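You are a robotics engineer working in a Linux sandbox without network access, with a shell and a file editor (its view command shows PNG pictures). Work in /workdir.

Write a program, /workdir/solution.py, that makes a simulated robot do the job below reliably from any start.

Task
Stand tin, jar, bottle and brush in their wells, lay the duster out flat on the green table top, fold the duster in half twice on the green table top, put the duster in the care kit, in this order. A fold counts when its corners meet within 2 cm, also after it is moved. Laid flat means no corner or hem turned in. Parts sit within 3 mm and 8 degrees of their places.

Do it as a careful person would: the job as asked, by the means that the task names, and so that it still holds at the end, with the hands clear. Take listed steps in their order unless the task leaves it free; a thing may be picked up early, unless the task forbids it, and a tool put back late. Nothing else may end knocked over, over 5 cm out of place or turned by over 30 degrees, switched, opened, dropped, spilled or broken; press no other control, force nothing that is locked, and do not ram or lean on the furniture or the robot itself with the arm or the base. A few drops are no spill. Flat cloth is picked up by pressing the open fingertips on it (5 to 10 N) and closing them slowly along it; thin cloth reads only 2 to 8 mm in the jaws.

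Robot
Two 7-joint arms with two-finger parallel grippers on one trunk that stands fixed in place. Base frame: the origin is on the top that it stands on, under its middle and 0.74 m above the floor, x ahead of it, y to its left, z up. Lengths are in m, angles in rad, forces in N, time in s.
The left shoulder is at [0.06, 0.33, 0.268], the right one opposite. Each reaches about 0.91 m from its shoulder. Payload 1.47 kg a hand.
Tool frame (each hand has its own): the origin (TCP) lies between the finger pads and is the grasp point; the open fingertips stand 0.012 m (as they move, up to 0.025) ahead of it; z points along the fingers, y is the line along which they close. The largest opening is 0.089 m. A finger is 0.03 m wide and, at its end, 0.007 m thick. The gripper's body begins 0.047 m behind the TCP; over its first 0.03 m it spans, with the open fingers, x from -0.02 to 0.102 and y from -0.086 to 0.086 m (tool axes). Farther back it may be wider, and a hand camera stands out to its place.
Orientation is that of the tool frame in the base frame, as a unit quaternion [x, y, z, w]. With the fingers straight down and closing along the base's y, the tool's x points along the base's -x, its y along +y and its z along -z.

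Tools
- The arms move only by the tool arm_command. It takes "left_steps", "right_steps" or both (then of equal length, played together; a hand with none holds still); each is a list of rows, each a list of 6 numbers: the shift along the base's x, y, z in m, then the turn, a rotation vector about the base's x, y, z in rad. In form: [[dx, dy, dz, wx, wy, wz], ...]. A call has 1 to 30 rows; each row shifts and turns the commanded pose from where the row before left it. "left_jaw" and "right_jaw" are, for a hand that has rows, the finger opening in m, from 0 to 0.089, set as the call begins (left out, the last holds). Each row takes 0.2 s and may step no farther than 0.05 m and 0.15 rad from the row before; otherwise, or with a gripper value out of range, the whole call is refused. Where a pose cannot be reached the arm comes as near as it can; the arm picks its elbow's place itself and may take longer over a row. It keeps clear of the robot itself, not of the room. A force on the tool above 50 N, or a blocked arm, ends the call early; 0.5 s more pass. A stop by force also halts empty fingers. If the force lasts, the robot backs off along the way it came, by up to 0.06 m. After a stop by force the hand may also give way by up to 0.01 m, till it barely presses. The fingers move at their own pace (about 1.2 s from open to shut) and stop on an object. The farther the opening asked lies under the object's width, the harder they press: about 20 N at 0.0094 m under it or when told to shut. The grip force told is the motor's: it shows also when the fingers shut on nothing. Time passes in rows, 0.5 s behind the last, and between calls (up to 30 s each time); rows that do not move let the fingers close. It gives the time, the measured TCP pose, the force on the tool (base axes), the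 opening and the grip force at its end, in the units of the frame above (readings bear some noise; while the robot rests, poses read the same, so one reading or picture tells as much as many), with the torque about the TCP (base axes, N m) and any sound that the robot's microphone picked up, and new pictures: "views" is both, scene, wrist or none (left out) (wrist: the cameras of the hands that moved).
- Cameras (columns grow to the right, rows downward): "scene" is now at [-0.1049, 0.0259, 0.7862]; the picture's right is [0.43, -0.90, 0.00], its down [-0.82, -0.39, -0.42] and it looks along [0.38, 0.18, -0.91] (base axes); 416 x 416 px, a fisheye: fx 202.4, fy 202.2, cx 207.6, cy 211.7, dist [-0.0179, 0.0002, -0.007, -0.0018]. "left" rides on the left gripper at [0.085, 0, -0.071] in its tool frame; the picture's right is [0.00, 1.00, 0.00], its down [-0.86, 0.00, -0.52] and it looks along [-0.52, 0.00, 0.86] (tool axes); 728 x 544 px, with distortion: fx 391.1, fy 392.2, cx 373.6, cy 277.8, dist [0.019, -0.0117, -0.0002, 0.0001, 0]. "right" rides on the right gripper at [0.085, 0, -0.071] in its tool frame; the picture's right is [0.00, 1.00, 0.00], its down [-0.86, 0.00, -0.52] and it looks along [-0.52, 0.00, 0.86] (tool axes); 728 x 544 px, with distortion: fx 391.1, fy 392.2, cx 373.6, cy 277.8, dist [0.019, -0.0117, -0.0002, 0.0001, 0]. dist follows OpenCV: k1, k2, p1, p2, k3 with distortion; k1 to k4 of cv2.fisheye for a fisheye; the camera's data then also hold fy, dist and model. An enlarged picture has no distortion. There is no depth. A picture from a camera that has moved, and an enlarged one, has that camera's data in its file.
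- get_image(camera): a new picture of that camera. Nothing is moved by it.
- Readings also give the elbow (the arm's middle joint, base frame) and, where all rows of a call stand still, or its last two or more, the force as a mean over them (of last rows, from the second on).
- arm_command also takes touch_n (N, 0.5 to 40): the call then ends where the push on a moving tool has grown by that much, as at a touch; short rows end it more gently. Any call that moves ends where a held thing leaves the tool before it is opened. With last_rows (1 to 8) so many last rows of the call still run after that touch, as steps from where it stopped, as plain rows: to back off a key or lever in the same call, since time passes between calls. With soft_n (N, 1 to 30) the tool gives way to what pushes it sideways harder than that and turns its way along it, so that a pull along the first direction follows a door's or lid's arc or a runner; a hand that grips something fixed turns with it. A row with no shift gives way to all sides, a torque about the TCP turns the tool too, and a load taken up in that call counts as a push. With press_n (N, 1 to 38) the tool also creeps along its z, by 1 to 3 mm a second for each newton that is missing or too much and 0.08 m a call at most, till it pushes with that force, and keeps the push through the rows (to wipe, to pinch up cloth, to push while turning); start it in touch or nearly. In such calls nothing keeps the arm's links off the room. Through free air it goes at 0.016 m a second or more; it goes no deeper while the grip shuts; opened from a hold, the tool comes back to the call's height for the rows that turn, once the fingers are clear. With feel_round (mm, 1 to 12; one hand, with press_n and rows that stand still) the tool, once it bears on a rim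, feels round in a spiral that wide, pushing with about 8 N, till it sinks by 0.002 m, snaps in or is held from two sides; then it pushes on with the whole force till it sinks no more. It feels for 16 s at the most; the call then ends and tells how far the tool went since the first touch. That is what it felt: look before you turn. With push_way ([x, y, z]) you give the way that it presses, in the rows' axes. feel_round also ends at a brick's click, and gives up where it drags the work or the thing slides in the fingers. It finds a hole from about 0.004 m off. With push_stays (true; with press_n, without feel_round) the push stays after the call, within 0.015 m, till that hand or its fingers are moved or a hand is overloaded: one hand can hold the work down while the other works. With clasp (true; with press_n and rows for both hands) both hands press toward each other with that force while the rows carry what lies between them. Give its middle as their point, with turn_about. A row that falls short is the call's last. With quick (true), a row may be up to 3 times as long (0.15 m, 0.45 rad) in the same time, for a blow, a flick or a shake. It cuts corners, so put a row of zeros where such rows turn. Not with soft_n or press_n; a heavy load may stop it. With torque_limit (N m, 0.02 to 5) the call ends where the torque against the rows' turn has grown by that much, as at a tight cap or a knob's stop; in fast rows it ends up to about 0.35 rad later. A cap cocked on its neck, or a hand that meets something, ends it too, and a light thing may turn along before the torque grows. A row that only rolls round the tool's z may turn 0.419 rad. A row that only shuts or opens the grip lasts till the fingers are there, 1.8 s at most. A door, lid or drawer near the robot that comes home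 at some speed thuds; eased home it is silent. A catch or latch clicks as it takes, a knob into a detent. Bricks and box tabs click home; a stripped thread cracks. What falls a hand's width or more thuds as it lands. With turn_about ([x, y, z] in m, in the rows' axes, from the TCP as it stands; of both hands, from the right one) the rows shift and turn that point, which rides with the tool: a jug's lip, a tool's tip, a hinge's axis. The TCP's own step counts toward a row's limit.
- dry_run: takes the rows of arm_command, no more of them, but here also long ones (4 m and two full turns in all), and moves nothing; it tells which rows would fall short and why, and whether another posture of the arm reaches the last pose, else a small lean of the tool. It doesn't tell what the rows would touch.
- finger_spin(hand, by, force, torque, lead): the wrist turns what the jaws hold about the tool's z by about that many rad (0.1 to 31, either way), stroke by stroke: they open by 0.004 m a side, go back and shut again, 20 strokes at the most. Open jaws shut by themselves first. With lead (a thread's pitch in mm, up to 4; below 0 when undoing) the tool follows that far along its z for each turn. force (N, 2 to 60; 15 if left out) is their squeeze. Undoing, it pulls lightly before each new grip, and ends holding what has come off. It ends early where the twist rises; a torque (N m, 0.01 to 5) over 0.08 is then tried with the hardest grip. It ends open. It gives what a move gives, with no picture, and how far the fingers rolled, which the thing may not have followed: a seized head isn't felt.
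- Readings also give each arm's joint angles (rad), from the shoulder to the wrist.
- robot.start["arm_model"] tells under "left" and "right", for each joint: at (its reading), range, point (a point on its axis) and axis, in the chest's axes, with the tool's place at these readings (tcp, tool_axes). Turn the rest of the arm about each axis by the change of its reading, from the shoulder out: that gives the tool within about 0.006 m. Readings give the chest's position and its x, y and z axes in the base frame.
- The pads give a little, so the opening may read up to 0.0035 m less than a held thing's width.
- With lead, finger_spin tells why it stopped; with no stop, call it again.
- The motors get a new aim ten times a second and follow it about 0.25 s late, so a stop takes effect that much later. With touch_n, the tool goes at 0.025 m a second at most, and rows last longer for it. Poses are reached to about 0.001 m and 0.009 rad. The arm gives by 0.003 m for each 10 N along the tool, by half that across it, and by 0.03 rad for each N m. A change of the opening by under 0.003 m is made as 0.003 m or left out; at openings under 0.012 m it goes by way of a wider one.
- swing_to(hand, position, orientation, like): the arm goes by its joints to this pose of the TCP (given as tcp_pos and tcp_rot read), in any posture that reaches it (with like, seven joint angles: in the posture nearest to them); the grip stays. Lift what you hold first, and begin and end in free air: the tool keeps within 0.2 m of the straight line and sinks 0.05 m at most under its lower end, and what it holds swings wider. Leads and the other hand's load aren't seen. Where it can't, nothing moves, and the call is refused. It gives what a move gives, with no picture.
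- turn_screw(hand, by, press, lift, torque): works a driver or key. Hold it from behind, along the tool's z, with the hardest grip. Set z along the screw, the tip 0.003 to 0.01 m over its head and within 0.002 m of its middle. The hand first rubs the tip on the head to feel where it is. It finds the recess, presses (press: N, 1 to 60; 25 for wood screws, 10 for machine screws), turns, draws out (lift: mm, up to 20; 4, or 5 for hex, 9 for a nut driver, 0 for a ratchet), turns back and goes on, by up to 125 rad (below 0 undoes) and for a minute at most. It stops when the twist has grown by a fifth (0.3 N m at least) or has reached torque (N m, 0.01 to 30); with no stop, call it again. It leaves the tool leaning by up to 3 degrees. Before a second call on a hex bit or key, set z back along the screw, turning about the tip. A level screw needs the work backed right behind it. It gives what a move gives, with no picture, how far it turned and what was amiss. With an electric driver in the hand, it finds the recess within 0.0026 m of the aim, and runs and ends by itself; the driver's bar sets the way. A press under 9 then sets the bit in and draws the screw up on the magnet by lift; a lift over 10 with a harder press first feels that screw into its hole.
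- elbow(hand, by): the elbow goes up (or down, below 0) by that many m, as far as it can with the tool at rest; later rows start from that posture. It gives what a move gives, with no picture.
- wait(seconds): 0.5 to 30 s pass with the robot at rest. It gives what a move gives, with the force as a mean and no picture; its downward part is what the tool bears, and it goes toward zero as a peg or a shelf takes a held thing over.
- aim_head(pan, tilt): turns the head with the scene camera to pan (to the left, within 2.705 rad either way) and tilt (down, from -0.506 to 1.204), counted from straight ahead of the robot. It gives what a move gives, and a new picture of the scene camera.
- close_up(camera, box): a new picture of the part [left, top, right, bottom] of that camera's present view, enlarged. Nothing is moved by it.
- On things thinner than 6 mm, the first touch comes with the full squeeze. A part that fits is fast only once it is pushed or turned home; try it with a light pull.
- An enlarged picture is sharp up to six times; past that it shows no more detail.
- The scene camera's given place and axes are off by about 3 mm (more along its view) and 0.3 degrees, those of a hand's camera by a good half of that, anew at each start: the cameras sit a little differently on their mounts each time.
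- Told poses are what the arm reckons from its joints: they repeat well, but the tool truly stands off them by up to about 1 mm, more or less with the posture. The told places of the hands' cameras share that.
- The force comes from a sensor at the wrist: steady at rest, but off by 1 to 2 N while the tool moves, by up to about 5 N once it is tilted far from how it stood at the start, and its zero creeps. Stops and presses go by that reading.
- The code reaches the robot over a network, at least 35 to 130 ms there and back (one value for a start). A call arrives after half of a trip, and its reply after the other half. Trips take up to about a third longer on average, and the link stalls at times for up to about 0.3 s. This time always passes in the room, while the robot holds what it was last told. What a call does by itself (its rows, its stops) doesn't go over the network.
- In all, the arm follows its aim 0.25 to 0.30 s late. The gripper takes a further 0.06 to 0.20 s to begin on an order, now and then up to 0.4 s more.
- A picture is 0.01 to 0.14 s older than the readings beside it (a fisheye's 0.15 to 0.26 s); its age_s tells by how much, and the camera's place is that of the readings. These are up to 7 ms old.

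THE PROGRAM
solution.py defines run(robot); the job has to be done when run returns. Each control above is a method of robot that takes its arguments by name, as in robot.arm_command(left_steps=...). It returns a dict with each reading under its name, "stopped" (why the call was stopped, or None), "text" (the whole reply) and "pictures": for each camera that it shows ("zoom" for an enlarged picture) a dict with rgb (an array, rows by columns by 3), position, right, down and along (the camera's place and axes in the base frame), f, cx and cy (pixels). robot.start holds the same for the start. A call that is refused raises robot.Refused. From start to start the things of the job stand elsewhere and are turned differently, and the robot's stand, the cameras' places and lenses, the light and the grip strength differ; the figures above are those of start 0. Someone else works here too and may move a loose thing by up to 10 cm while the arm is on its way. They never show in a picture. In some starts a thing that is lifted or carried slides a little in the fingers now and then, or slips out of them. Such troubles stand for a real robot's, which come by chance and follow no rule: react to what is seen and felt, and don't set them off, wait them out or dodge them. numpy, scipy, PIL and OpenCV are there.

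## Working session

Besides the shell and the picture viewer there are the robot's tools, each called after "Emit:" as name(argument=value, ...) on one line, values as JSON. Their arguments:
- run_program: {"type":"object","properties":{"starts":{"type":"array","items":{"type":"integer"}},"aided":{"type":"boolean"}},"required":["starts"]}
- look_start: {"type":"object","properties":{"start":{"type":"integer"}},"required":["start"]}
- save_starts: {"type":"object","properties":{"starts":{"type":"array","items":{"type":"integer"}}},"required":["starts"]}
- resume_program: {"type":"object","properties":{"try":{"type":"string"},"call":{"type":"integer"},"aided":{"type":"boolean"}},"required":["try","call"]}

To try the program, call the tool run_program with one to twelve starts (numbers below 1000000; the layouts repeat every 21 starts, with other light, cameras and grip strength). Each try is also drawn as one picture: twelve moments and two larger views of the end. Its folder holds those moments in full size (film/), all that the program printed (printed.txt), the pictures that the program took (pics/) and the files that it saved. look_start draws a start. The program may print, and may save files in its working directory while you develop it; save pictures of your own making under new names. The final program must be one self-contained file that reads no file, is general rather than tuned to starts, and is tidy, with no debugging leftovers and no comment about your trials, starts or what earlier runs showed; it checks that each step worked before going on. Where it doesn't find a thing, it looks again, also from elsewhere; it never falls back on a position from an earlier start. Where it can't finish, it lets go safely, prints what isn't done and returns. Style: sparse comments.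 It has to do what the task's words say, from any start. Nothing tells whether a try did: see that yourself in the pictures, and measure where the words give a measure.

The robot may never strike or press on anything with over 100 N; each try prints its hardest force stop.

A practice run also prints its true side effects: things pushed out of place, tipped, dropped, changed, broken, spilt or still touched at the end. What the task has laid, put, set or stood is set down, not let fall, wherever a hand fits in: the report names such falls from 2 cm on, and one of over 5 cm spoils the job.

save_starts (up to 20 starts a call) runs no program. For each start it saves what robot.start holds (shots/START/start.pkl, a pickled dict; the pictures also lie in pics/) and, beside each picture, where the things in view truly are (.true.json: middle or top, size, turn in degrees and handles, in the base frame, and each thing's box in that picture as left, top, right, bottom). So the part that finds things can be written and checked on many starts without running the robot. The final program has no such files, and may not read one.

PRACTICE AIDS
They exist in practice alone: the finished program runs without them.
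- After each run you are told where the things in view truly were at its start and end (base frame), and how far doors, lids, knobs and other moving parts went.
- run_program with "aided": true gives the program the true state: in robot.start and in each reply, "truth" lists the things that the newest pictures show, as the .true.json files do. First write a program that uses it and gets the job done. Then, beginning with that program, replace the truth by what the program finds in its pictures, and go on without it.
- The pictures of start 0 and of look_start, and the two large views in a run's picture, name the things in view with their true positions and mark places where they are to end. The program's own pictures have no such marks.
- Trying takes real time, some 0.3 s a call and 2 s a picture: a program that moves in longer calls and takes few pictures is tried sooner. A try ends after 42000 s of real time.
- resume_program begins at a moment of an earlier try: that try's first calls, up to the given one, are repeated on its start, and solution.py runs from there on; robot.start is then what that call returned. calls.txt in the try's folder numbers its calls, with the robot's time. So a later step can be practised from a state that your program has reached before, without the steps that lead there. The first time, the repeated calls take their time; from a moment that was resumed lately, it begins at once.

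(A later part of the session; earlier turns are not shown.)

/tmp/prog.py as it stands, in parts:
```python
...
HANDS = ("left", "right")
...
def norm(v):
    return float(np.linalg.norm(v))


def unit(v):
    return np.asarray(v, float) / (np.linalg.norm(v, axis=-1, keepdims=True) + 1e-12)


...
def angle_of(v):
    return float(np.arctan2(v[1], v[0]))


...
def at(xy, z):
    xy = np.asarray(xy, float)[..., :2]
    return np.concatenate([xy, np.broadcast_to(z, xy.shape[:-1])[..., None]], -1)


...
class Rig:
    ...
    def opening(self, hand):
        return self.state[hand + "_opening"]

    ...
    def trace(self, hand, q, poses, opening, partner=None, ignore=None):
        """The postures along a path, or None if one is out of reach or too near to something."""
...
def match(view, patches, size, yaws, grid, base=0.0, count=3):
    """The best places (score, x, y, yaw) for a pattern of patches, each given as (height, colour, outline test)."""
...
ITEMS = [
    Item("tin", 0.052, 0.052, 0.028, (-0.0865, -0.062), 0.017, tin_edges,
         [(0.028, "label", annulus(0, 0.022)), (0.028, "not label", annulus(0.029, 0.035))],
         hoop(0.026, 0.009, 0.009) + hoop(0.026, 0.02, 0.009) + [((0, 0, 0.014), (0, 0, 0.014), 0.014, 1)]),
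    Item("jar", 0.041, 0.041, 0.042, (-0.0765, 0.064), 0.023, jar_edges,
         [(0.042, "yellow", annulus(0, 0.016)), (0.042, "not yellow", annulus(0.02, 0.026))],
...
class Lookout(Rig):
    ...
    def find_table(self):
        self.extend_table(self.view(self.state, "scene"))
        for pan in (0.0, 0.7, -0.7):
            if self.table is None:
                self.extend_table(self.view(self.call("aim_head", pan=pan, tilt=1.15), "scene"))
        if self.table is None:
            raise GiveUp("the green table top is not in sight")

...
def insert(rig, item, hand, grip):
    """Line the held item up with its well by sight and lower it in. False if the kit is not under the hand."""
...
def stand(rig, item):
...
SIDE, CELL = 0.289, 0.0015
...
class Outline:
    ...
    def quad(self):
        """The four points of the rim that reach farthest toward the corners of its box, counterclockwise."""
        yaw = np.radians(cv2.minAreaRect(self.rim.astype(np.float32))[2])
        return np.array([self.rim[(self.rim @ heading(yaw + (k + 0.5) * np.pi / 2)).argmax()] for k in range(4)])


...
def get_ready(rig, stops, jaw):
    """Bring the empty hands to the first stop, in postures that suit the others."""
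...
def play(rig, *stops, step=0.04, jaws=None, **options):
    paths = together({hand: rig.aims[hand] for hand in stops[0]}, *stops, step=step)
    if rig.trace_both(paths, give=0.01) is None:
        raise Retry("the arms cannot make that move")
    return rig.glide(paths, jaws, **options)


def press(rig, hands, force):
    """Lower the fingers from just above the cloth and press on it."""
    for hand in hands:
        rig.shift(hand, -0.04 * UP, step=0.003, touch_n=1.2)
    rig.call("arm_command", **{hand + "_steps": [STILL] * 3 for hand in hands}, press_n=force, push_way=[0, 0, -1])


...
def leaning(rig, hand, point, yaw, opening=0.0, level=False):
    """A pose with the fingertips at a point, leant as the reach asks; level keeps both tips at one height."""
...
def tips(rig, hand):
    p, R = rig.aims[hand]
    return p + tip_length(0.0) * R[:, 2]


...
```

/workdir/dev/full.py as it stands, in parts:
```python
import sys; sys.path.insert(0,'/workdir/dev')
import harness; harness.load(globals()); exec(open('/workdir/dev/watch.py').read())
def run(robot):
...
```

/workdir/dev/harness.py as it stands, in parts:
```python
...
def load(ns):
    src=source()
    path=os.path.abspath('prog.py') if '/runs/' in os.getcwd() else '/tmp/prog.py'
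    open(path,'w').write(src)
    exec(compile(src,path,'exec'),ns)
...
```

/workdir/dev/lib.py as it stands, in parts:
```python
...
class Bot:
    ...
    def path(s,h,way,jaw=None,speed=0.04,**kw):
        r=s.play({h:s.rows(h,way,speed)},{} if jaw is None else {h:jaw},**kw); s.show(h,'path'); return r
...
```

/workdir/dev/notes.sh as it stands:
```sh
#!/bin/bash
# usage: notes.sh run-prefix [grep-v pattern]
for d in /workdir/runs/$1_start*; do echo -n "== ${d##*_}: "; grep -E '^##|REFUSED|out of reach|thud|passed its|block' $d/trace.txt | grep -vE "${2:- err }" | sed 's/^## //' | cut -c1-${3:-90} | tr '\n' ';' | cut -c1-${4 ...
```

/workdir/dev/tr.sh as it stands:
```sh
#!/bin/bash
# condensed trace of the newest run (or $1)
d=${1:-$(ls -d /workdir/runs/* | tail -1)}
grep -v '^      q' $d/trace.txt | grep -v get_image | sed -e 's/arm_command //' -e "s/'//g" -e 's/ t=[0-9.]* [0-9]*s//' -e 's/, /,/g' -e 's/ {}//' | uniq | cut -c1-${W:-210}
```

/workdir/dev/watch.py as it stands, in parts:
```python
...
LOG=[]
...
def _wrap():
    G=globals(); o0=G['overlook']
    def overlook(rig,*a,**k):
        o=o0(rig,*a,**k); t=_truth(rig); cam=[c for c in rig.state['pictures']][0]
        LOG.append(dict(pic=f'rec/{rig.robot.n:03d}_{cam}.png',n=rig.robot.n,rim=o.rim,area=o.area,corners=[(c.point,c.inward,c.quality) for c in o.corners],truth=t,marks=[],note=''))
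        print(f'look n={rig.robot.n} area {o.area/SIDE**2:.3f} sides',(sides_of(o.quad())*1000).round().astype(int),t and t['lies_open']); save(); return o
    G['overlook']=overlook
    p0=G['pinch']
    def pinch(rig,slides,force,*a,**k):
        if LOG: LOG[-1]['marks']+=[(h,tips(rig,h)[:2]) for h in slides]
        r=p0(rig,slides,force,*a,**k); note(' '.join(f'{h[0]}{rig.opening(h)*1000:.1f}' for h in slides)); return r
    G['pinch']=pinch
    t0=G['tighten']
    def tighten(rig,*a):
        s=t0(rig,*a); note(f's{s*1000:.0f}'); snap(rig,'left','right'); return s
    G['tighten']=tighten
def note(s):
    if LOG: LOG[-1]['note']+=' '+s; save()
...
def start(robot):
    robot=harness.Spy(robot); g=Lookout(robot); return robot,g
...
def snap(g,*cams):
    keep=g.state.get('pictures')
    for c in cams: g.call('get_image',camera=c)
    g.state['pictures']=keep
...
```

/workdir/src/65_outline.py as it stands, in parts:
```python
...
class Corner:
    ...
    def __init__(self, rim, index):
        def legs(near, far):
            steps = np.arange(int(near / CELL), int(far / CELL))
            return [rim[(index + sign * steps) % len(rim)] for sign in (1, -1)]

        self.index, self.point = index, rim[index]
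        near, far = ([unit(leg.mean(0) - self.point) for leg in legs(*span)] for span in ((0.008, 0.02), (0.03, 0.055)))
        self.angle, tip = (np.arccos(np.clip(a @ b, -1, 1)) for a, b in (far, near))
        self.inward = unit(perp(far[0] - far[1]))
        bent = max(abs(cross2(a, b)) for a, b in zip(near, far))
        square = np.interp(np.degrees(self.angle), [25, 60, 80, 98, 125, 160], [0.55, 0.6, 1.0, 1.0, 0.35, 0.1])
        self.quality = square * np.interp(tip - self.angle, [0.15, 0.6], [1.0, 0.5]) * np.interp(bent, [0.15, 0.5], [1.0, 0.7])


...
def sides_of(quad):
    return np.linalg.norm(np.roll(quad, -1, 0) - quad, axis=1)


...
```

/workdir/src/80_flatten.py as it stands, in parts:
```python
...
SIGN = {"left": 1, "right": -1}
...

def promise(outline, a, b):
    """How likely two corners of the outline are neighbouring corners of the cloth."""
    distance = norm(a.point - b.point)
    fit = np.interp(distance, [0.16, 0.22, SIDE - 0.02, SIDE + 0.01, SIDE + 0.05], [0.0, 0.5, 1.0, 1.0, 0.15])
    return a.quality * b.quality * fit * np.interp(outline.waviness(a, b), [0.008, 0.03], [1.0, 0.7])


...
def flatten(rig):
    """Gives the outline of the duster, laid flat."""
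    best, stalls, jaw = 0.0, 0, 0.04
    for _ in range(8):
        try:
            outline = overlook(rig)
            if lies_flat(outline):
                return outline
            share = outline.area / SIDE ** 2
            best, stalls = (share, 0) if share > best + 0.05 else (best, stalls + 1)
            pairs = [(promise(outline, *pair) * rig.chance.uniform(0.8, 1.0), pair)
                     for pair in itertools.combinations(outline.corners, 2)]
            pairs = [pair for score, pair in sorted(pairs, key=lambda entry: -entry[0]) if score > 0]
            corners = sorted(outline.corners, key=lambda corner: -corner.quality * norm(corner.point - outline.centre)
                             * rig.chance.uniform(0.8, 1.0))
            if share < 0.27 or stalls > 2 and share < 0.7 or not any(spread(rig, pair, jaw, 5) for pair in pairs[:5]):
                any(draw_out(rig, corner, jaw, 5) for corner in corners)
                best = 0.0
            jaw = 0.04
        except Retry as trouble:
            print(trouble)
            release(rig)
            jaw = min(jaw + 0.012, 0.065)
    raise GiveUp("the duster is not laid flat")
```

Emit:
run_program(starts=[0,2,3,4], aided=true)

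```text
start 0: the program ran to its end; ended at 746 s after 378 calls; force stops 0; side effects: none; picture: runs/046_start0/film.png
truly, at the start (base frame, m): care kit middle [0.475, -0.272, 0.015], turned 90.0 degrees; horsehair brush middle [0.245, -0.115, 0.018], turned 24.0 degrees; balm tin middle [0.222, 0.001, 0.014], turned -157.0 degrees; wax jar middle [0.261, -0.302, 0.021], turned -78.0 degrees; lotion bottle middle [0.315, -0.152, 0.042], turned -2.0 degrees; duster middle [0.33, 0.166, 0.022], its own corners [[0.363, 0.05, 0.003], [0.333, 0.152, 0.001], [0.224, 0.227, 0.001], [0.368, 0.131, 0.039]], 19% lying open; green table top top [0.25, 0.012, 0.0], turned 0.0 degrees; care kit top [0.475, -0.221, 0.005], turned 90.0 degrees
truly, at the end (base frame, m): care kit middle [0.475, -0.272, 0.015], turned 90.0 degrees; horsehair brush middle [0.474, -0.37, 0.03], turned 0.0 degrees; balm tin middle [0.537, -0.358, 0.026], turned 139.0 degrees; wax jar middle [0.41, -0.348, 0.033], turned -68.0 degrees; lotion bottle middle [0.409, -0.395, 0.054], turned -127.0 degrees; duster middle [0.417, 0.113, 0.006], its own corners [[0.298, -0.041, 0.001], [0.556, 0.005, 0.009], [0.559, 0.258, 0.001], [0.281, 0.246, 0.001]], 77% lying open; green table top top [0.25, 0.012, 0.0], turned 0.0 degrees; care kit top [0.475, -0.221, 0.005], turned 90.0 degrees

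start 2: the program ran to its end; ended at 729 s after 402 calls; force stops 0; side effects: none; picture: runs/046_start2/film.png
truly, at the start (base frame, m): care kit middle [0.446, -0.211, 0.015], turned 89.0 degrees; horsehair brush middle [0.196, -0.072, 0.018], turned -155.0 degrees; balm tin middle [0.058, -0.196, 0.014], turned 173.0 degrees; wax jar middle [0.232, -0.367, 0.021], turned 79.0 degrees; lotion bottle middle [0.296, -0.381, 0.042], turned 95.0 degrees; duster middle [0.375, 0.19, 0.02], its own corners [[0.407, 0.06, 0.001], [0.388, 0.19, 0.001], [0.276, 0.295, 0.001], [0.43, 0.174, 0.021]], 20% lying open; green table top top [0.25, 0.012, 0.0], turned 0.0 degrees; care kit top [0.447, -0.161, 0.005], turned 89.0 degrees
truly, at the end (base frame, m): care kit middle [0.446, -0.211, 0.015], turned 89.0 degrees; horsehair brush middle [0.442, -0.309, 0.03], turned 179.0 degrees; balm tin middle [0.506, -0.299, 0.026], turned 96.0 degrees; duster middle [0.385, 0.156, 0.005], its own corners [[0.272, -0.01, 0.009], [0.548, 0.058, 0.002], [0.461, 0.336, 0.001], [0.299, 0.242, 0.002]], 71% lying open; green table top top [0.25, 0.012, 0.0], turned 0.0 degrees; care kit top [0.447, -0.16, 0.005], turned 89.0 degrees

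start 3: the program ran to its end; ended at 731 s after 402 calls; force stops 0; side effects: none; picture: runs/046_start3/film.png
truly, at the start (base frame, m): care kit middle [0.478, -0.285, 0.015], turned 89.0 degrees; horsehair brush middle [0.211, -0.127, 0.018], turned -79.0 degrees; balm tin middle [0.377, -0.03, 0.014], turned -121.0 degrees; lotion bottle middle [0.291, -0.199, 0.042], turned 61.0 degrees; duster middle [0.306, 0.143, 0.02], its own corners [[0.325, 0.021, 0.005], [0.303, 0.137, 0.001], [0.211, 0.233, 0.001], [0.363, 0.126, 0.019]], 19% lying open; green table top top [0.25, 0.012, 0.0], turned 0.0 degrees; care kit top [0.479, -0.235, 0.005], turned 89.0 degrees
truly, at the end (base frame, m): care kit middle [0.478, -0.285, 0.015], turned 89.0 degrees; horsehair brush middle [0.476, -0.384, 0.03], turned 0.0 degrees; wax jar middle [0.413, -0.361, 0.033], turned 135.0 degrees; lotion bottle middle [0.411, -0.407, 0.054], turned -59.0 degrees; duster middle [0.399, 0.125, 0.005], its own corners [[0.262, 0.012, 0.001], [0.527, 0.007, 0.001], [0.53, 0.283, 0.007], [0.286, 0.206, 0.001]], 80% lying open; green table top top [0.25, 0.012, 0.0], turned 0.0 degrees; care kit top [0.479, -0.235, 0.005], turned 89.0 degrees

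start 4: the program ran to its end; ended at 686 s after 379 calls; force stops 0; side effects: none; picture: runs/046_start4/film.png
truly, at the start (base frame, m): care kit middle [0.46, -0.238, 0.015], turned 89.0 degrees; horsehair brush middle [0.238, -0.107, 0.018], turned 162.0 degrees; balm tin middle [0.263, -0.349, 0.014], turned -115.0 degrees; wax jar middle [0.166, -0.18, 0.021], turned 34.0 degrees; lotion bottle middle [0.327, 0.007, 0.042], turned 154.0 degrees; duster middle [0.32, 0.21, 0.016], its own corners [[0.358, 0.094, 0.001], [0.325, 0.194, 0.001], [0.223, 0.299, 0.001], [0.392, 0.233, 0.001]], 25% lying open; green table top top [0.25, 0.012, 0.0], turned 0.0 degrees; care kit top [0.461, -0.188, 0.005], turned 89.0 degrees
truly, at the end (base frame, m): care kit middle [0.46, -0.238, 0.015], turned 89.0 degrees; horsehair brush middle [0.457, -0.336, 0.03], turned -1.0 degrees; balm tin middle [0.52, -0.326, 0.026], turned -112.0 degrees; wax jar middle [0.395, -0.314, 0.033], turned -22.0 degrees; lotion bottle middle [0.392, -0.36, 0.054], turned 12.0 degrees; duster middle [0.403, 0.131, 0.003], its own corners [[0.542, 0.282, 0.005], [0.26, 0.26, 0.014], [0.261, -0.015, 0.008], [0.53, 0.003, 0.001]], 89% lying open; green table top top [0.25, 0.012, 0.0], turned 0.0 degrees; care kit top [0.461, -0.188, 0.005], turned 89.0 degrees
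```

```bash
cd /workdir && dev/notes.sh 046 " err |depth|mount|look n|took" 60 500; python3 dev/lshow.py 8 190 046
```

```text
== start0: items done n= 90;the duster is not between the fingers;the duster is not between the fingers;GIVEUP the duster is not laid flat;

== start2: the tin is not between the fingers;items done n= 117;GIVEUP the duster is not laid flat;

== start3: the brush is not between the fingers;items done n= 99;the duster is not between the fingers;GIVEUP the duster is not laid flat;

== start4: items done n= 110;the duster is not between the fingers;GIVEUP the duster is not laid flat;
```

View /workdir/viz/m.png

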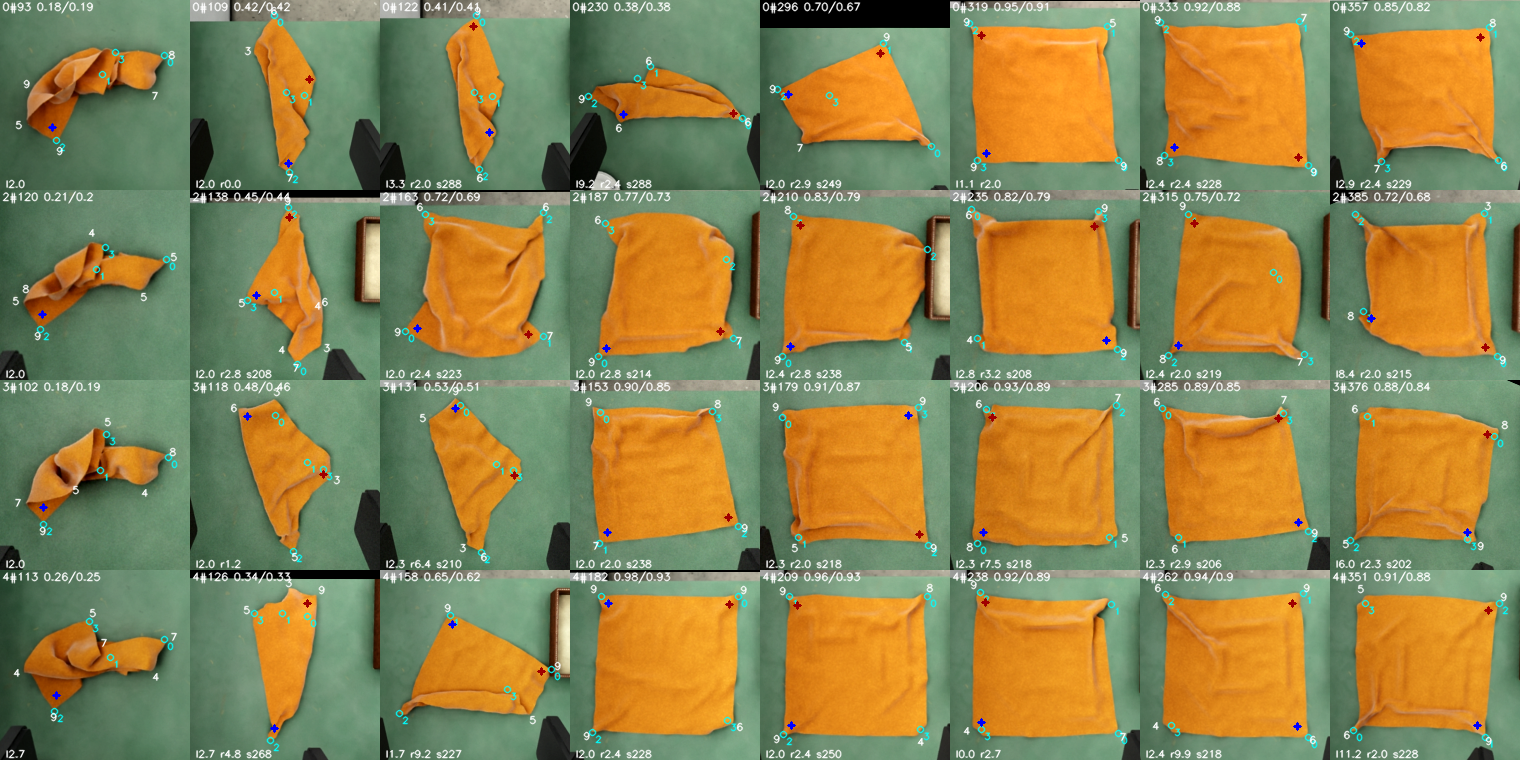

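```bash
cd /workdir && python3 - <<'E'
p='src/80_flatten.py'; s=open(p).read()
s=s.replace('''def promise(''','''def stroke(rig, a, b, length, force):
    """Press on two points and sweep the shut fingers apart. False if the hands cannot get there."""
    for order, flips in itertools.product((1, -1), itertools.product((0.5, -0.5), repeat=2)):
        points = dict(zip(HANDS, sorted((a, b), key=lambda point: -point[1])[::order]))
        way = unit(points["left"] - points["right"])
        stops = [{hand: leaning(rig, hand, at(points[hand], 0.0), angle_of(way) - flip * np.pi, level=True)
                  for hand, flip in zip(HANDS, flips)}]
        stops = [{hand: (p + at(SIGN[hand] * t * way, z), R) for hand, (p, R) in stops[0].items()}
                 for t, z in ((0, 0.06), (0, 0.016), (length, 0.003), (length, 0.06))]
        if get_ready(rig, stops, 0.0):
            play(rig, stops[1], step=0.01, touch_n=6)
            press(rig, HANDS, force)
            play(rig, {hand: (rig.aims[hand][0] + at(SIGN[hand] * length * way, 0.0), rig.aims[hand][1]) for hand in HANDS},
                 step=0.008, press_n=force, push_way=[0, 0, -1])
            play(rig, stops[3])
            return True
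    return False


def promise(''')
s=s.replace('''            share = outline.area / SIDE ** 2
''','''            share = outline.area / SIDE ** 2
            if share > 0.8:
                return outline
''')
open(p,'w').write(s)
p='dev/watch.py'; s=open(p).read()
s=s.replace("    t0=G['tighten']","""    s0=G['stroke']
    def stroke(rig,a,b,*r,**k):
        ok=s0(rig,a,b,*r,**k); LOG[-1]['marks']+=[('left',a),('right',b)]; note('stroke' if ok else 'no way'); return ok
    G['stroke']=stroke
    t0=G['tighten']""")
open(p,'w').write(s)
E
cat > solution.py <<'E'
import sys; sys.path.insert(0,'/workdir/dev')
import harness; harness.load(globals()); exec(open('/workdir/dev/watch.py').read())
def run(robot):
    robot,g=start(robot); g.find_table()
    try:
        for item in ITEMS: stand(g,item)
        print('items done n=',robot.n); robot.tag='cloth'
        o=flatten(g); print('FLAT n=',robot.n)
        for u,v,w in ((0,0,1),(0,1,0),(0,.5,.5),(1,0,1),(1,1,0),(1,.5,.5),(2,0,0),(3,0,0)):
            Q=o.quad(); Q=np.roll(Q,-int((Q@[1,1]).argmax()),0); c=Q.mean(0)
            if u<2:
                Q=np.roll(Q,-u,0); t=0.08+0.84*v
                a,b=Q[0]+(Q[3]-Q[0])*t,Q[1]+(Q[2]-Q[1])*t
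            else: a,b=Q[u-2],Q[u]
            d=unit(b-a); stroke(g,a+0.04*d,b-0.04*d,0.055,4); o=overlook(g)
    except GiveUp as e: print('GIVEUP',e)
E
```

```text
(no output)
```

Emit:
run_program(starts=[3,4,5], aided=true)

```text
start 3: the program ran to its end; ended at 790 s after 407 calls; force stops 0; side effects: none; picture: runs/047_start3/film.png
truly, at the start (base frame, m): care kit middle [0.478, -0.285, 0.015], turned 89.0 degrees; horsehair brush middle [0.211, -0.127, 0.018], turned -79.0 degrees; balm tin middle [0.377, -0.03, 0.014], turned -121.0 degrees; lotion bottle middle [0.291, -0.199, 0.042], turned 61.0 degrees; duster middle [0.306, 0.143, 0.02], its own corners [[0.325, 0.021, 0.005], [0.303, 0.137, 0.001], [0.211, 0.233, 0.001], [0.363, 0.126, 0.019]], 19% lying open; green table top top [0.25, 0.012, 0.0], turned 0.0 degrees; care kit top [0.479, -0.235, 0.005], turned 89.0 degrees
truly, at the end (base frame, m): care kit middle [0.478, -0.285, 0.015], turned 89.0 degrees; horsehair brush middle [0.476, -0.384, 0.03], turned 0.0 degrees; balm tin middle [0.54, -0.372, 0.026], turned -164.0 degrees; wax jar middle [0.414, -0.361, 0.033], turned 134.0 degrees; lotion bottle middle [0.411, -0.408, 0.054], turned -59.0 degrees; duster middle [0.389, 0.124, 0.006], its own corners [[0.506, 0.276, 0.001], [0.267, 0.242, 0.001], [0.255, -0.019, 0.001], [0.482, 0.053, 0.001]], 76% lying open; green table top top [0.25, 0.012, 0.0], turned 0.0 degrees; care kit top [0.479, -0.235, 0.005], turned 89.0 degrees

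start 4: the program ran to its end; ended at 507 s after 275 calls; force stops 0; side effects: none; picture: runs/047_start4/film.png
truly, at the start (base frame, m): care kit middle [0.46, -0.238, 0.015], turned 89.0 degrees; horsehair brush middle [0.238, -0.107, 0.018], turned 162.0 degrees; balm tin middle [0.263, -0.349, 0.014], turned -115.0 degrees; wax jar middle [0.166, -0.18, 0.021], turned 34.0 degrees; lotion bottle middle [0.327, 0.007, 0.042], turned 154.0 degrees; duster middle [0.32, 0.21, 0.016], its own corners [[0.358, 0.094, 0.001], [0.325, 0.194, 0.001], [0.223, 0.299, 0.001], [0.392, 0.233, 0.001]], 25% lying open; green table top top [0.25, 0.012, 0.0], turned 0.0 degrees; care kit top [0.461, -0.188, 0.005], turned 89.0 degrees
truly, at the end (base frame, m): care kit middle [0.46, -0.238, 0.015], turned 89.0 degrees; horsehair brush middle [0.458, -0.336, 0.03], turned 179.0 degrees; wax jar middle [0.395, -0.314, 0.033], turned -22.0 degrees; lotion bottle middle [0.392, -0.36, 0.054], turned 12.0 degrees; duster middle [0.393, 0.138, 0.005], its own corners [[0.256, -0.01, 0.007], [0.291, 0.279, 0.001], [0.534, 0.279, 0.002], [0.467, 0.033, 0.001]], 79% lying open; green table top top [0.25, 0.012, 0.0], turned 0.0 degrees; care kit top [0.461, -0.188, 0.005], turned 89.0 degrees

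start 5: the program ran to its end; ended at 446 s after 251 calls; force stops 0; side effects: none; picture: runs/047_start5/film.png
truly, at the start (base frame, m): care kit middle [0.451, -0.152, 0.015], turned 96.0 degrees; horsehair brush middle [0.203, -0.195, 0.018], turned -158.0 degrees; balm tin middle [0.214, 0.024, 0.014], turned 112.0 degrees; wax jar middle [0.287, -0.357, 0.021], turned 123.0 degrees; lotion bottle middle [0.178, -0.054, 0.042], turned 41.0 degrees; duster middle [0.343, 0.28, 0.02], its own corners [[0.384, 0.165, 0.001], [0.379, 0.273, 0.003], [0.252, 0.386, 0.001], [0.374, 0.253, 0.051]], 19% lying open; green table top top [0.25, 0.062, 0.0], turned 0.0 degrees; care kit top [0.446, -0.101, 0.005], turned 96.0 degrees
truly, at the end (base frame, m): care kit middle [0.451, -0.152, 0.015], turned 96.0 degrees; horsehair brush middle [0.461, -0.249, 0.03], turned -174.0 degrees; balm tin middle [0.522, -0.231, 0.026], turned 52.0 degrees; wax jar middle [0.395, -0.234, 0.033], turned 135.0 degrees; lotion bottle middle [0.399, -0.28, 0.054], turned 70.0 degrees; duster middle [0.385, 0.165, 0.014], its own corners [[0.574, 0.194, 0.004], [0.362, 0.202, 0.006], [0.226, 0.149, 0.005], [0.359, 0.19, 0.007]], 25% lying open; green table top top [0.25, 0.062, 0.0], turned 0.0 degrees; care kit top [0.446, -0.101, 0.005], turned 96.0 degrees
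```

```bash
cd /workdir && dev/notes.sh 047 " err |depth|mount|look n|took" 60 400; grep -c 'look n' runs/047*/trace.txt; python3 dev/lshow.py 9 200 047:-9:
```

```text
== start3: items done n= 94;GIVEUP the duster is not laid flat;

== start4: items done n= 103;the duster is not between the fingers;the duster is not between the fingers;the duster is not between the fingers;      > left hand out of reach, approached as far as the arm;      > right hand out of reach, approached as far as the ar;GIVEUP the duster is not laid flat;

== start5: items done n= 98;GIVEUP the duster is not laid flat;

runs/047_start3/trace.txt:8
runs/047_start4/trace.txt:8
runs/047_start5/trace.txt:8
```

View /workdir/viz/m.png

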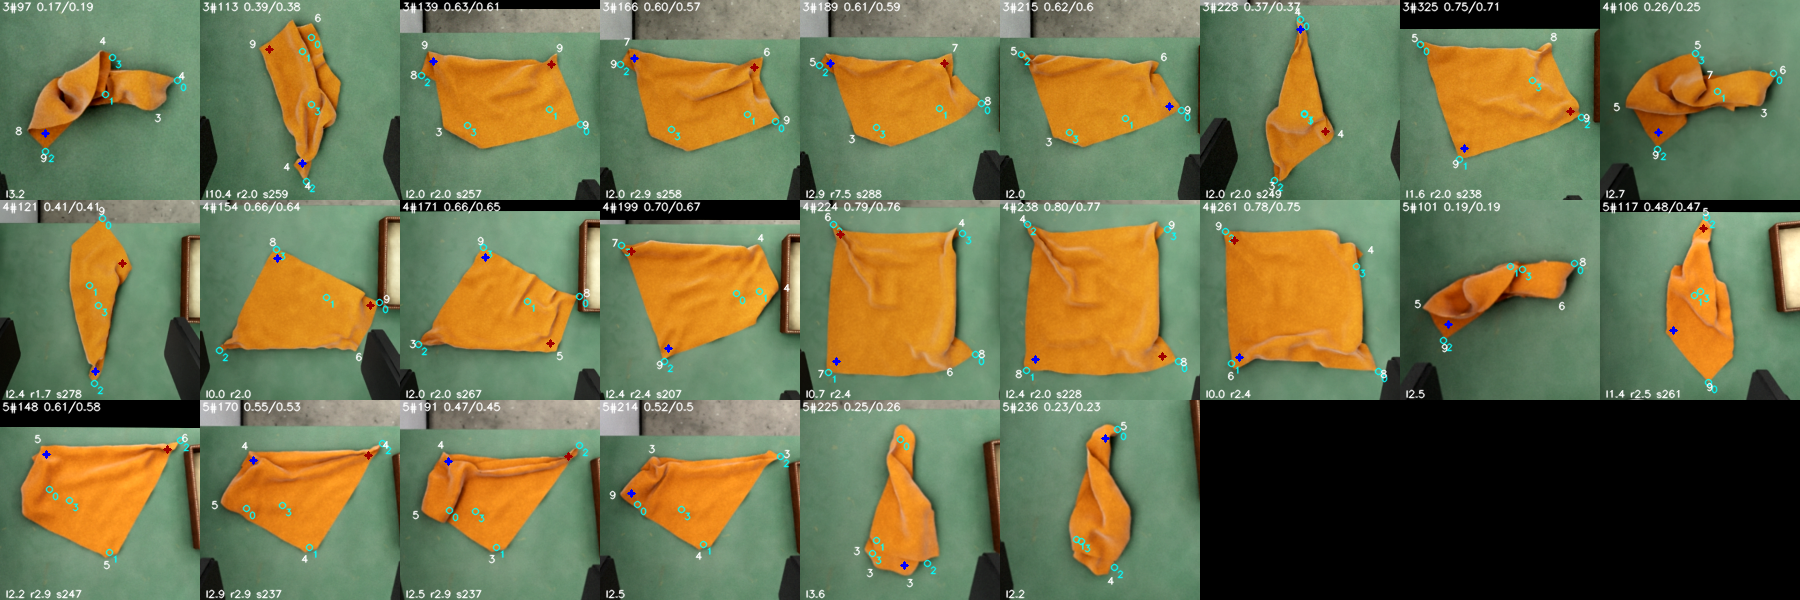

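```bash
cd /workdir && python3 - <<'E'
p='src/65_outline.py'; s=open(p).read()
s=s.replace("np.interp(tip - self.angle, [0.15, 0.6], [1.0, 0.5])","np.interp(tip - self.angle, [0.15, 0.7], [1.0, 0.7])").replace("[0.15, 0.5], [1.0, 0.7])","[0.15, 0.5], [1.0, 0.8])")
open(p,'w').write(s)
p='src/80_flatten.py'; s=open(p).read()
s=s.replace('''def promise(outline, a, b):''','''def promise(outline, a, b, held):''')
s=s.replace('''    return a.quality * b.quality * fit *''','''    novelty = (1.0, 0.8, 0.1)[sum(any(norm(corner.point - point) < 0.055 for point in held) for corner in (a, b))]
    return a.quality * b.quality * novelty * fit *''')
s=s.replace("best, stalls, jaw = 0.0, 0, 0.04","best, stalls, jaw, held = 0.0, 0, 0.04, []").replace("promise(outline, *pair)","promise(outline, *pair, held)")
s=s.replace('''            jaw = 0.04
        except''','''            jaw, held = 0.04, [tips(rig, hand)[:2] for hand in HANDS]
        except''')
s=s.replace("range(8)","range(14)").replace("share > 0.8:","share > 0.8 and sides_of(outline.quad()).min() > 0.225:")
open(p,'w').write(s)
p='dev/watch.py'; s=open(p).read()
s=s.replace("        r=p0(rig,slides,force,*a,**k);","        snap(rig,*slides); r=p0(rig,slides,force,*a,**k); snap(rig,*slides); print('pinched n=',rig.robot.n,[rig.opening(h) for h in slides]);")
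open(p,'w').write(s)
E
```

```text
(no output)
```

Emit:
run_program(starts=[3,4,5], aided=true)

```text
start 3: the program ran to its end; ended at 1451 s after 686 calls; force stops 0; side effects: none; picture: runs/048_start3/film.png
truly, at the start (base frame, m): care kit middle [0.478, -0.285, 0.015], turned 89.0 degrees; horsehair brush middle [0.211, -0.127, 0.018], turned -79.0 degrees; balm tin middle [0.377, -0.03, 0.014], turned -121.0 degrees; lotion bottle middle [0.291, -0.199, 0.042], turned 61.0 degrees; duster middle [0.306, 0.143, 0.02], its own corners [[0.325, 0.021, 0.005], [0.303, 0.137, 0.001], [0.211, 0.233, 0.001], [0.363, 0.126, 0.019]], 19% lying open; green table top top [0.25, 0.012, 0.0], turned 0.0 degrees; care kit top [0.479, -0.235, 0.005], turned 89.0 degrees
truly, at the end (base frame, m): care kit middle [0.478, -0.285, 0.015], turned 89.0 degrees; horsehair brush middle [0.476, -0.383, 0.03], turned 0.0 degrees; balm tin middle [0.54, -0.372, 0.026], turned -165.0 degrees; wax jar middle [0.414, -0.361, 0.033], turned 135.0 degrees; lotion bottle middle [0.411, -0.407, 0.054], turned -59.0 degrees; duster middle [0.402, 0.111, 0.003], its own corners [[0.523, -0.035, 0.001], [0.475, 0.186, 0.012], [0.267, 0.251, 0.002], [0.29, 0.028, 0.008]], 79% lying open; green table top top [0.25, 0.012, 0.0], turned 0.0 degrees; care kit top [0.479, -0.235, 0.005], turned 89.0 degrees

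start 4: the program ran to its end; ended at 1485 s after 752 calls; force stops 0; side effects: none; picture: runs/048_start4/film.png
truly, at the start (base frame, m): care kit middle [0.46, -0.238, 0.015], turned 89.0 degrees; horsehair brush middle [0.238, -0.107, 0.018], turned 162.0 degrees; balm tin middle [0.263, -0.349, 0.014], turned -115.0 degrees; wax jar middle [0.166, -0.18, 0.021], turned 34.0 degrees; lotion bottle middle [0.327, 0.007, 0.042], turned 154.0 degrees; duster middle [0.32, 0.21, 0.016], its own corners [[0.358, 0.094, 0.001], [0.325, 0.194, 0.001], [0.223, 0.299, 0.001], [0.392, 0.233, 0.001]], 25% lying open; green table top top [0.25, 0.012, 0.0], turned 0.0 degrees; care kit top [0.461, -0.188, 0.005], turned 89.0 degrees
truly, at the end (base frame, m): care kit middle [0.46, -0.238, 0.015], turned 89.0 degrees; horsehair brush middle [0.458, -0.337, 0.03], turned 179.0 degrees; balm tin middle [0.52, -0.325, 0.026], turned -111.0 degrees; wax jar middle [0.395, -0.313, 0.033], turned -22.0 degrees; lotion bottle middle [0.391, -0.36, 0.054], turned 12.0 degrees; duster middle [0.391, 0.088, 0.003], its own corners [[0.546, 0.223, 0.008], [0.264, 0.236, 0.001], [0.245, -0.02, 0.001], [0.528, -0.046, 0.014]], 91% lying open; green table top top [0.25, 0.012, 0.0], turned 0.0 degrees; care kit top [0.461, -0.188, 0.005], turned 89.0 degrees

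start 5: the program ran to its end; ended at 2250 s after 1134 calls; force stops 0; side effects: none; picture: runs/048_start5/film.png
truly, at the start (base frame, m): care kit middle [0.451, -0.152, 0.015], turned 96.0 degrees; horsehair brush middle [0.203, -0.195, 0.018], turned -158.0 degrees; balm tin middle [0.214, 0.024, 0.014], turned 112.0 degrees; wax jar middle [0.287, -0.357, 0.021], turned 123.0 degrees; lotion bottle middle [0.178, -0.054, 0.042], turned 41.0 degrees; duster middle [0.343, 0.28, 0.02], its own corners [[0.384, 0.165, 0.001], [0.379, 0.273, 0.003], [0.252, 0.386, 0.001], [0.374, 0.253, 0.051]], 19% lying open; green table top top [0.25, 0.062, 0.0], turned 0.0 degrees; care kit top [0.446, -0.101, 0.005], turned 96.0 degrees
truly, at the end (base frame, m): care kit middle [0.467, -0.151, 0.015], turned 91.0 degrees; horsehair brush middle [0.469, -0.249, 0.03], turned -178.0 degrees; balm tin middle [0.532, -0.236, 0.026], turned 47.0 degrees; wax jar middle [0.405, -0.23, 0.033], turned 131.0 degrees; lotion bottle middle [0.404, -0.275, 0.054], turned 65.0 degrees; duster middle [0.462, 0.343, 0.002], its own corners [[0.346, 0.185, 0.001], [0.622, 0.214, -0.011], [0.569, 0.481, 0.021], [0.352, 0.432, 0.001]], 87% lying open; green table top top [0.25, 0.062, 0.0], turned 0.0 degrees; care kit top [0.466, -0.101, 0.005], turned 91.0 degrees
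```

```bash
cd /workdir && dev/notes.sh 048 " err |depth|mount|look n|took|pinched" 60 400; grep -c 'look n' runs/048*/trace.txt; python3 dev/lshow.py 9 200 048:-9:
```

```text
== start3: items done n= 96;FLAT n= 250;

== start4: items done n= 102;FLAT n= 379;

== start5: items done n= 98;the duster is not between the fingers;FLAT n= 873;

runs/048_start3/trace.txt:12
runs/048_start4/trace.txt:19
runs/048_start5/trace.txt:22
```

View /workdir/viz/m.png

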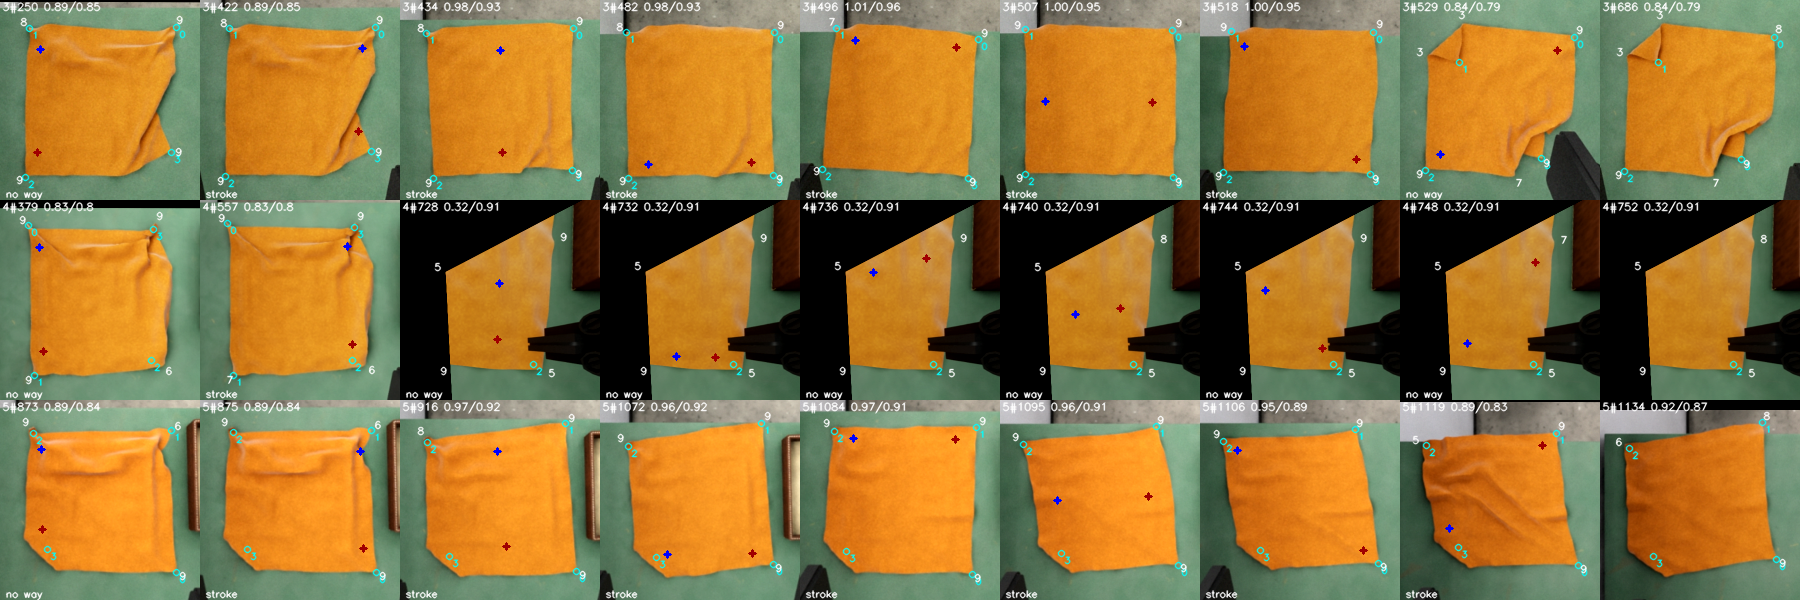

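```bash
cd /workdir && W=165 dev/tr.sh runs/048_start4 | grep -v 'cloth \[' | grep -B9 -m1 'look n=728' | cut -c1-165; grep -E '^      q' runs/048_start4/trace.txt | tail -2; python3 - <<'E'
import glob,pickle
last=None
for f in sorted(glob.glob('runs/048_start5/rec/*.pkl'),key=lambda f:int(f.split('/')[-1].split('_')[0])):
    p,st,tag=pickle.load(open(f,'rb'))
    for t in st.get('truth') or []:
        if t['name']=='care kit' and 'centre' in t:
            k=(t['centre'],t['yaw'])
            if k!=last: print(f[-14:],k)
            last=k
E
```

```text
[718] {touch_n: 6} L n=5 p=[0.3359,0.0121,0.0397] F=[0.1,0.2,-0.3] o=0.0/14.7 R n=5 p=[0.5166,0.0214,0.0398] F=[1.0,-0.1,0.1] o=0.0/15.0
[719] {touch_n: 1.2} L n=14 p=[0.3357,0.0123,0.0257] F=[0.0,0.3,0.8] o=0.0/14.4
      > stopped in row 7 (left hand): touch
[720] {touch_n: 1.2} R n=14 p=[0.5171,0.0216,0.0369] F=[0.7,0.1,-0.5] o=0.0/15.3
      > stopped in row 3 (right hand): touch
[721] {press_n: 4,push_way: [0,0,-1]} L n=3 p=[0.3363,0.012,0.0257] F=[0.4,0.2,3.6] o=0.0/14.7 R n=3 p=[0.5164,0.0215,0.0316] F=[0.3,-0.2,0.4] o=0.0/15.1
[722] {press_n: 4,push_way: [0,0,-1]} L n=7 p=[0.2822,0.009,0.0257] F=[1.4,-0.2,4.1] o=0.0/14.5 R n=7 p=[0.5718,0.0244,0.0246] F=[-0.4,-0.3,2.8] o=0.0/15.3
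[723] L n=2 p=[0.2782,0.0102,0.0817] F=[0.6,0.2,-0.7] o=0.0/14.8 R n=2 p=[0.5725,0.0241,0.0831] F=[0.7,0.0,-0.7] o=0.0/15.1
[724] R n=15 p=[0.3289,-0.3856,0.329] F=[0.8,-0.4,-0.1] o=0.0/15.8
## look n=728 area 0.318 sides [135 189 165 138] 0.91
      qr [0.862, 0.698, -0.337, 1.513, 0.258, 0.974, -1.166]
      qr [0.307, -1.119, -0.337, 2.608, -0.353, 1.274, 0.143]
/004_right.pkl ([0.451, -0.152, 0.015], 96.0)
/030_right.pkl ([0.451, -0.151, 0.015], 96.0)
c/394_left.pkl ([0.468, -0.151, 0.015], 91.0)
c/401_left.pkl ([0.467, -0.151, 0.015], 91.0)
```

```bash
cd /workdir && grep -E '^      ql' runs/048_start4/trace.txt | tail -1;  python3 - <<'E'
import re
L=[l for l in open('runs/048_start5/trace.txt').read().split('\n')]
n=0;out=[]
for l in L:
    m=re.match(r'\[(\d+) ',l)
    if m: n=int(m.group(1))
    if 376<=n<=394 and not l.startswith('      q') and 'cloth [' not in l and 'get_image' not in l: out.append(re.sub(r' t=\S+ \d+s','',l).replace('arm_command ','').replace(', ',',').replace("'",'')[:170])
print('\n'.join(out))
E
python3 dev/lshow.py 11 160 048_start4::11 048_start5::11
```

```text
      ql [2.557, 0.592, -1.576, 2.475, 0.827, 0.862, 1.986]
[376] {} R n=13 p=[0.3297,-0.3852,0.3293] F=[0.1,0.5,0.2] o=0.0446/0.0
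[377] {} L n=2 p=[0.2874,0.3053,0.17] F=[0.4,-0.4,-0.2] o=0.0446/0.0
[378] swing_to {} L n=0 p=[0.3658,0.1624,0.361] F=[0.6,0.1,0.1] o=0.0446/0.1
[379] {left_jaw: 0.089} L n=1 p=[0.3665,0.1627,0.3595] F=[0.9,0.2,0.1] o=0.0889/0.0
## look n=380 area 0.715 sides [292 153 289 248] 0.67
[381] {left_jaw: 0.04} L n=6 p=[0.4554,0.2376,0.1709] F=[0.2,-0.5,0.0] o=0.0396/0.0
[382] elbow {by: -0.0248} L n=0 p=[0.4548,0.2387,0.1708] F=[0.2,-0.4,-0.2] o=0.0396/0.0
[383] {} L n=1 p=[0.4697,0.2515,0.14] F=[0.1,-0.4,-0.5] o=0.0396/0.1
[384] elbow {by: -0.0326} L n=0 p=[0.4696,0.2514,0.1399] F=[0.2,-0.5,-0.3] o=0.0396/0.1
[385] {} L n=2 p=[0.4691,0.2517,0.0837] F=[0.1,-0.3,-0.3] o=0.0396/0.0
[386] {right_jaw: 0.04} R n=14 p=[0.3934,0.0124,0.083] F=[-1.1,0.3,0.6] o=0.04/0.1
[387] {touch_n: 6} L n=4 p=[0.4693,0.2514,0.0522] F=[0.2,-0.5,-0.6] o=0.0396/0.0 R n=4 p=[0.3934,0.0119,0.0541] F=[-1.6,-0.7,2.1] o=0.04/1.5
      > stopped in row 4 (right hand): touch
[390] {touch_n: 1.2} L n=14 p=[0.4697,0.2509,0.026] F=[0.3,-0.4,0.5] o=0.0396/0.3
      > stopped in row 11 (left hand): touch
[391] {touch_n: 1.2} R n=14 p=[0.3935,0.0121,0.0543] F=[-1.0,-0.2,1.1] o=0.04/0.1
      > stopped in row 2 (right hand): touch
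[392] {press_n: 5,push_way: [0,0,-1]} L n=3 p=[0.4703,0.2511,0.0255] F=[-1.3,-0.4,7.0] o=0.04/0.8 R n=3 p=[0.3937,0.0122,0.0541] F=[-1.6,-0.5,4.5] o=0.0403/1.0
[393] {left_jaw: 0.0,right_jaw: 0.0,press_n: 5,push_way: [0,0,-1]} L n=8 p=[0.4803,0.2347,0.026] F=[-1.4,-0.1,6.7] o=0.0022/27.9 R n=8 p=[0.4073,0.0151,0.0541] F=[-3.0,-0
```

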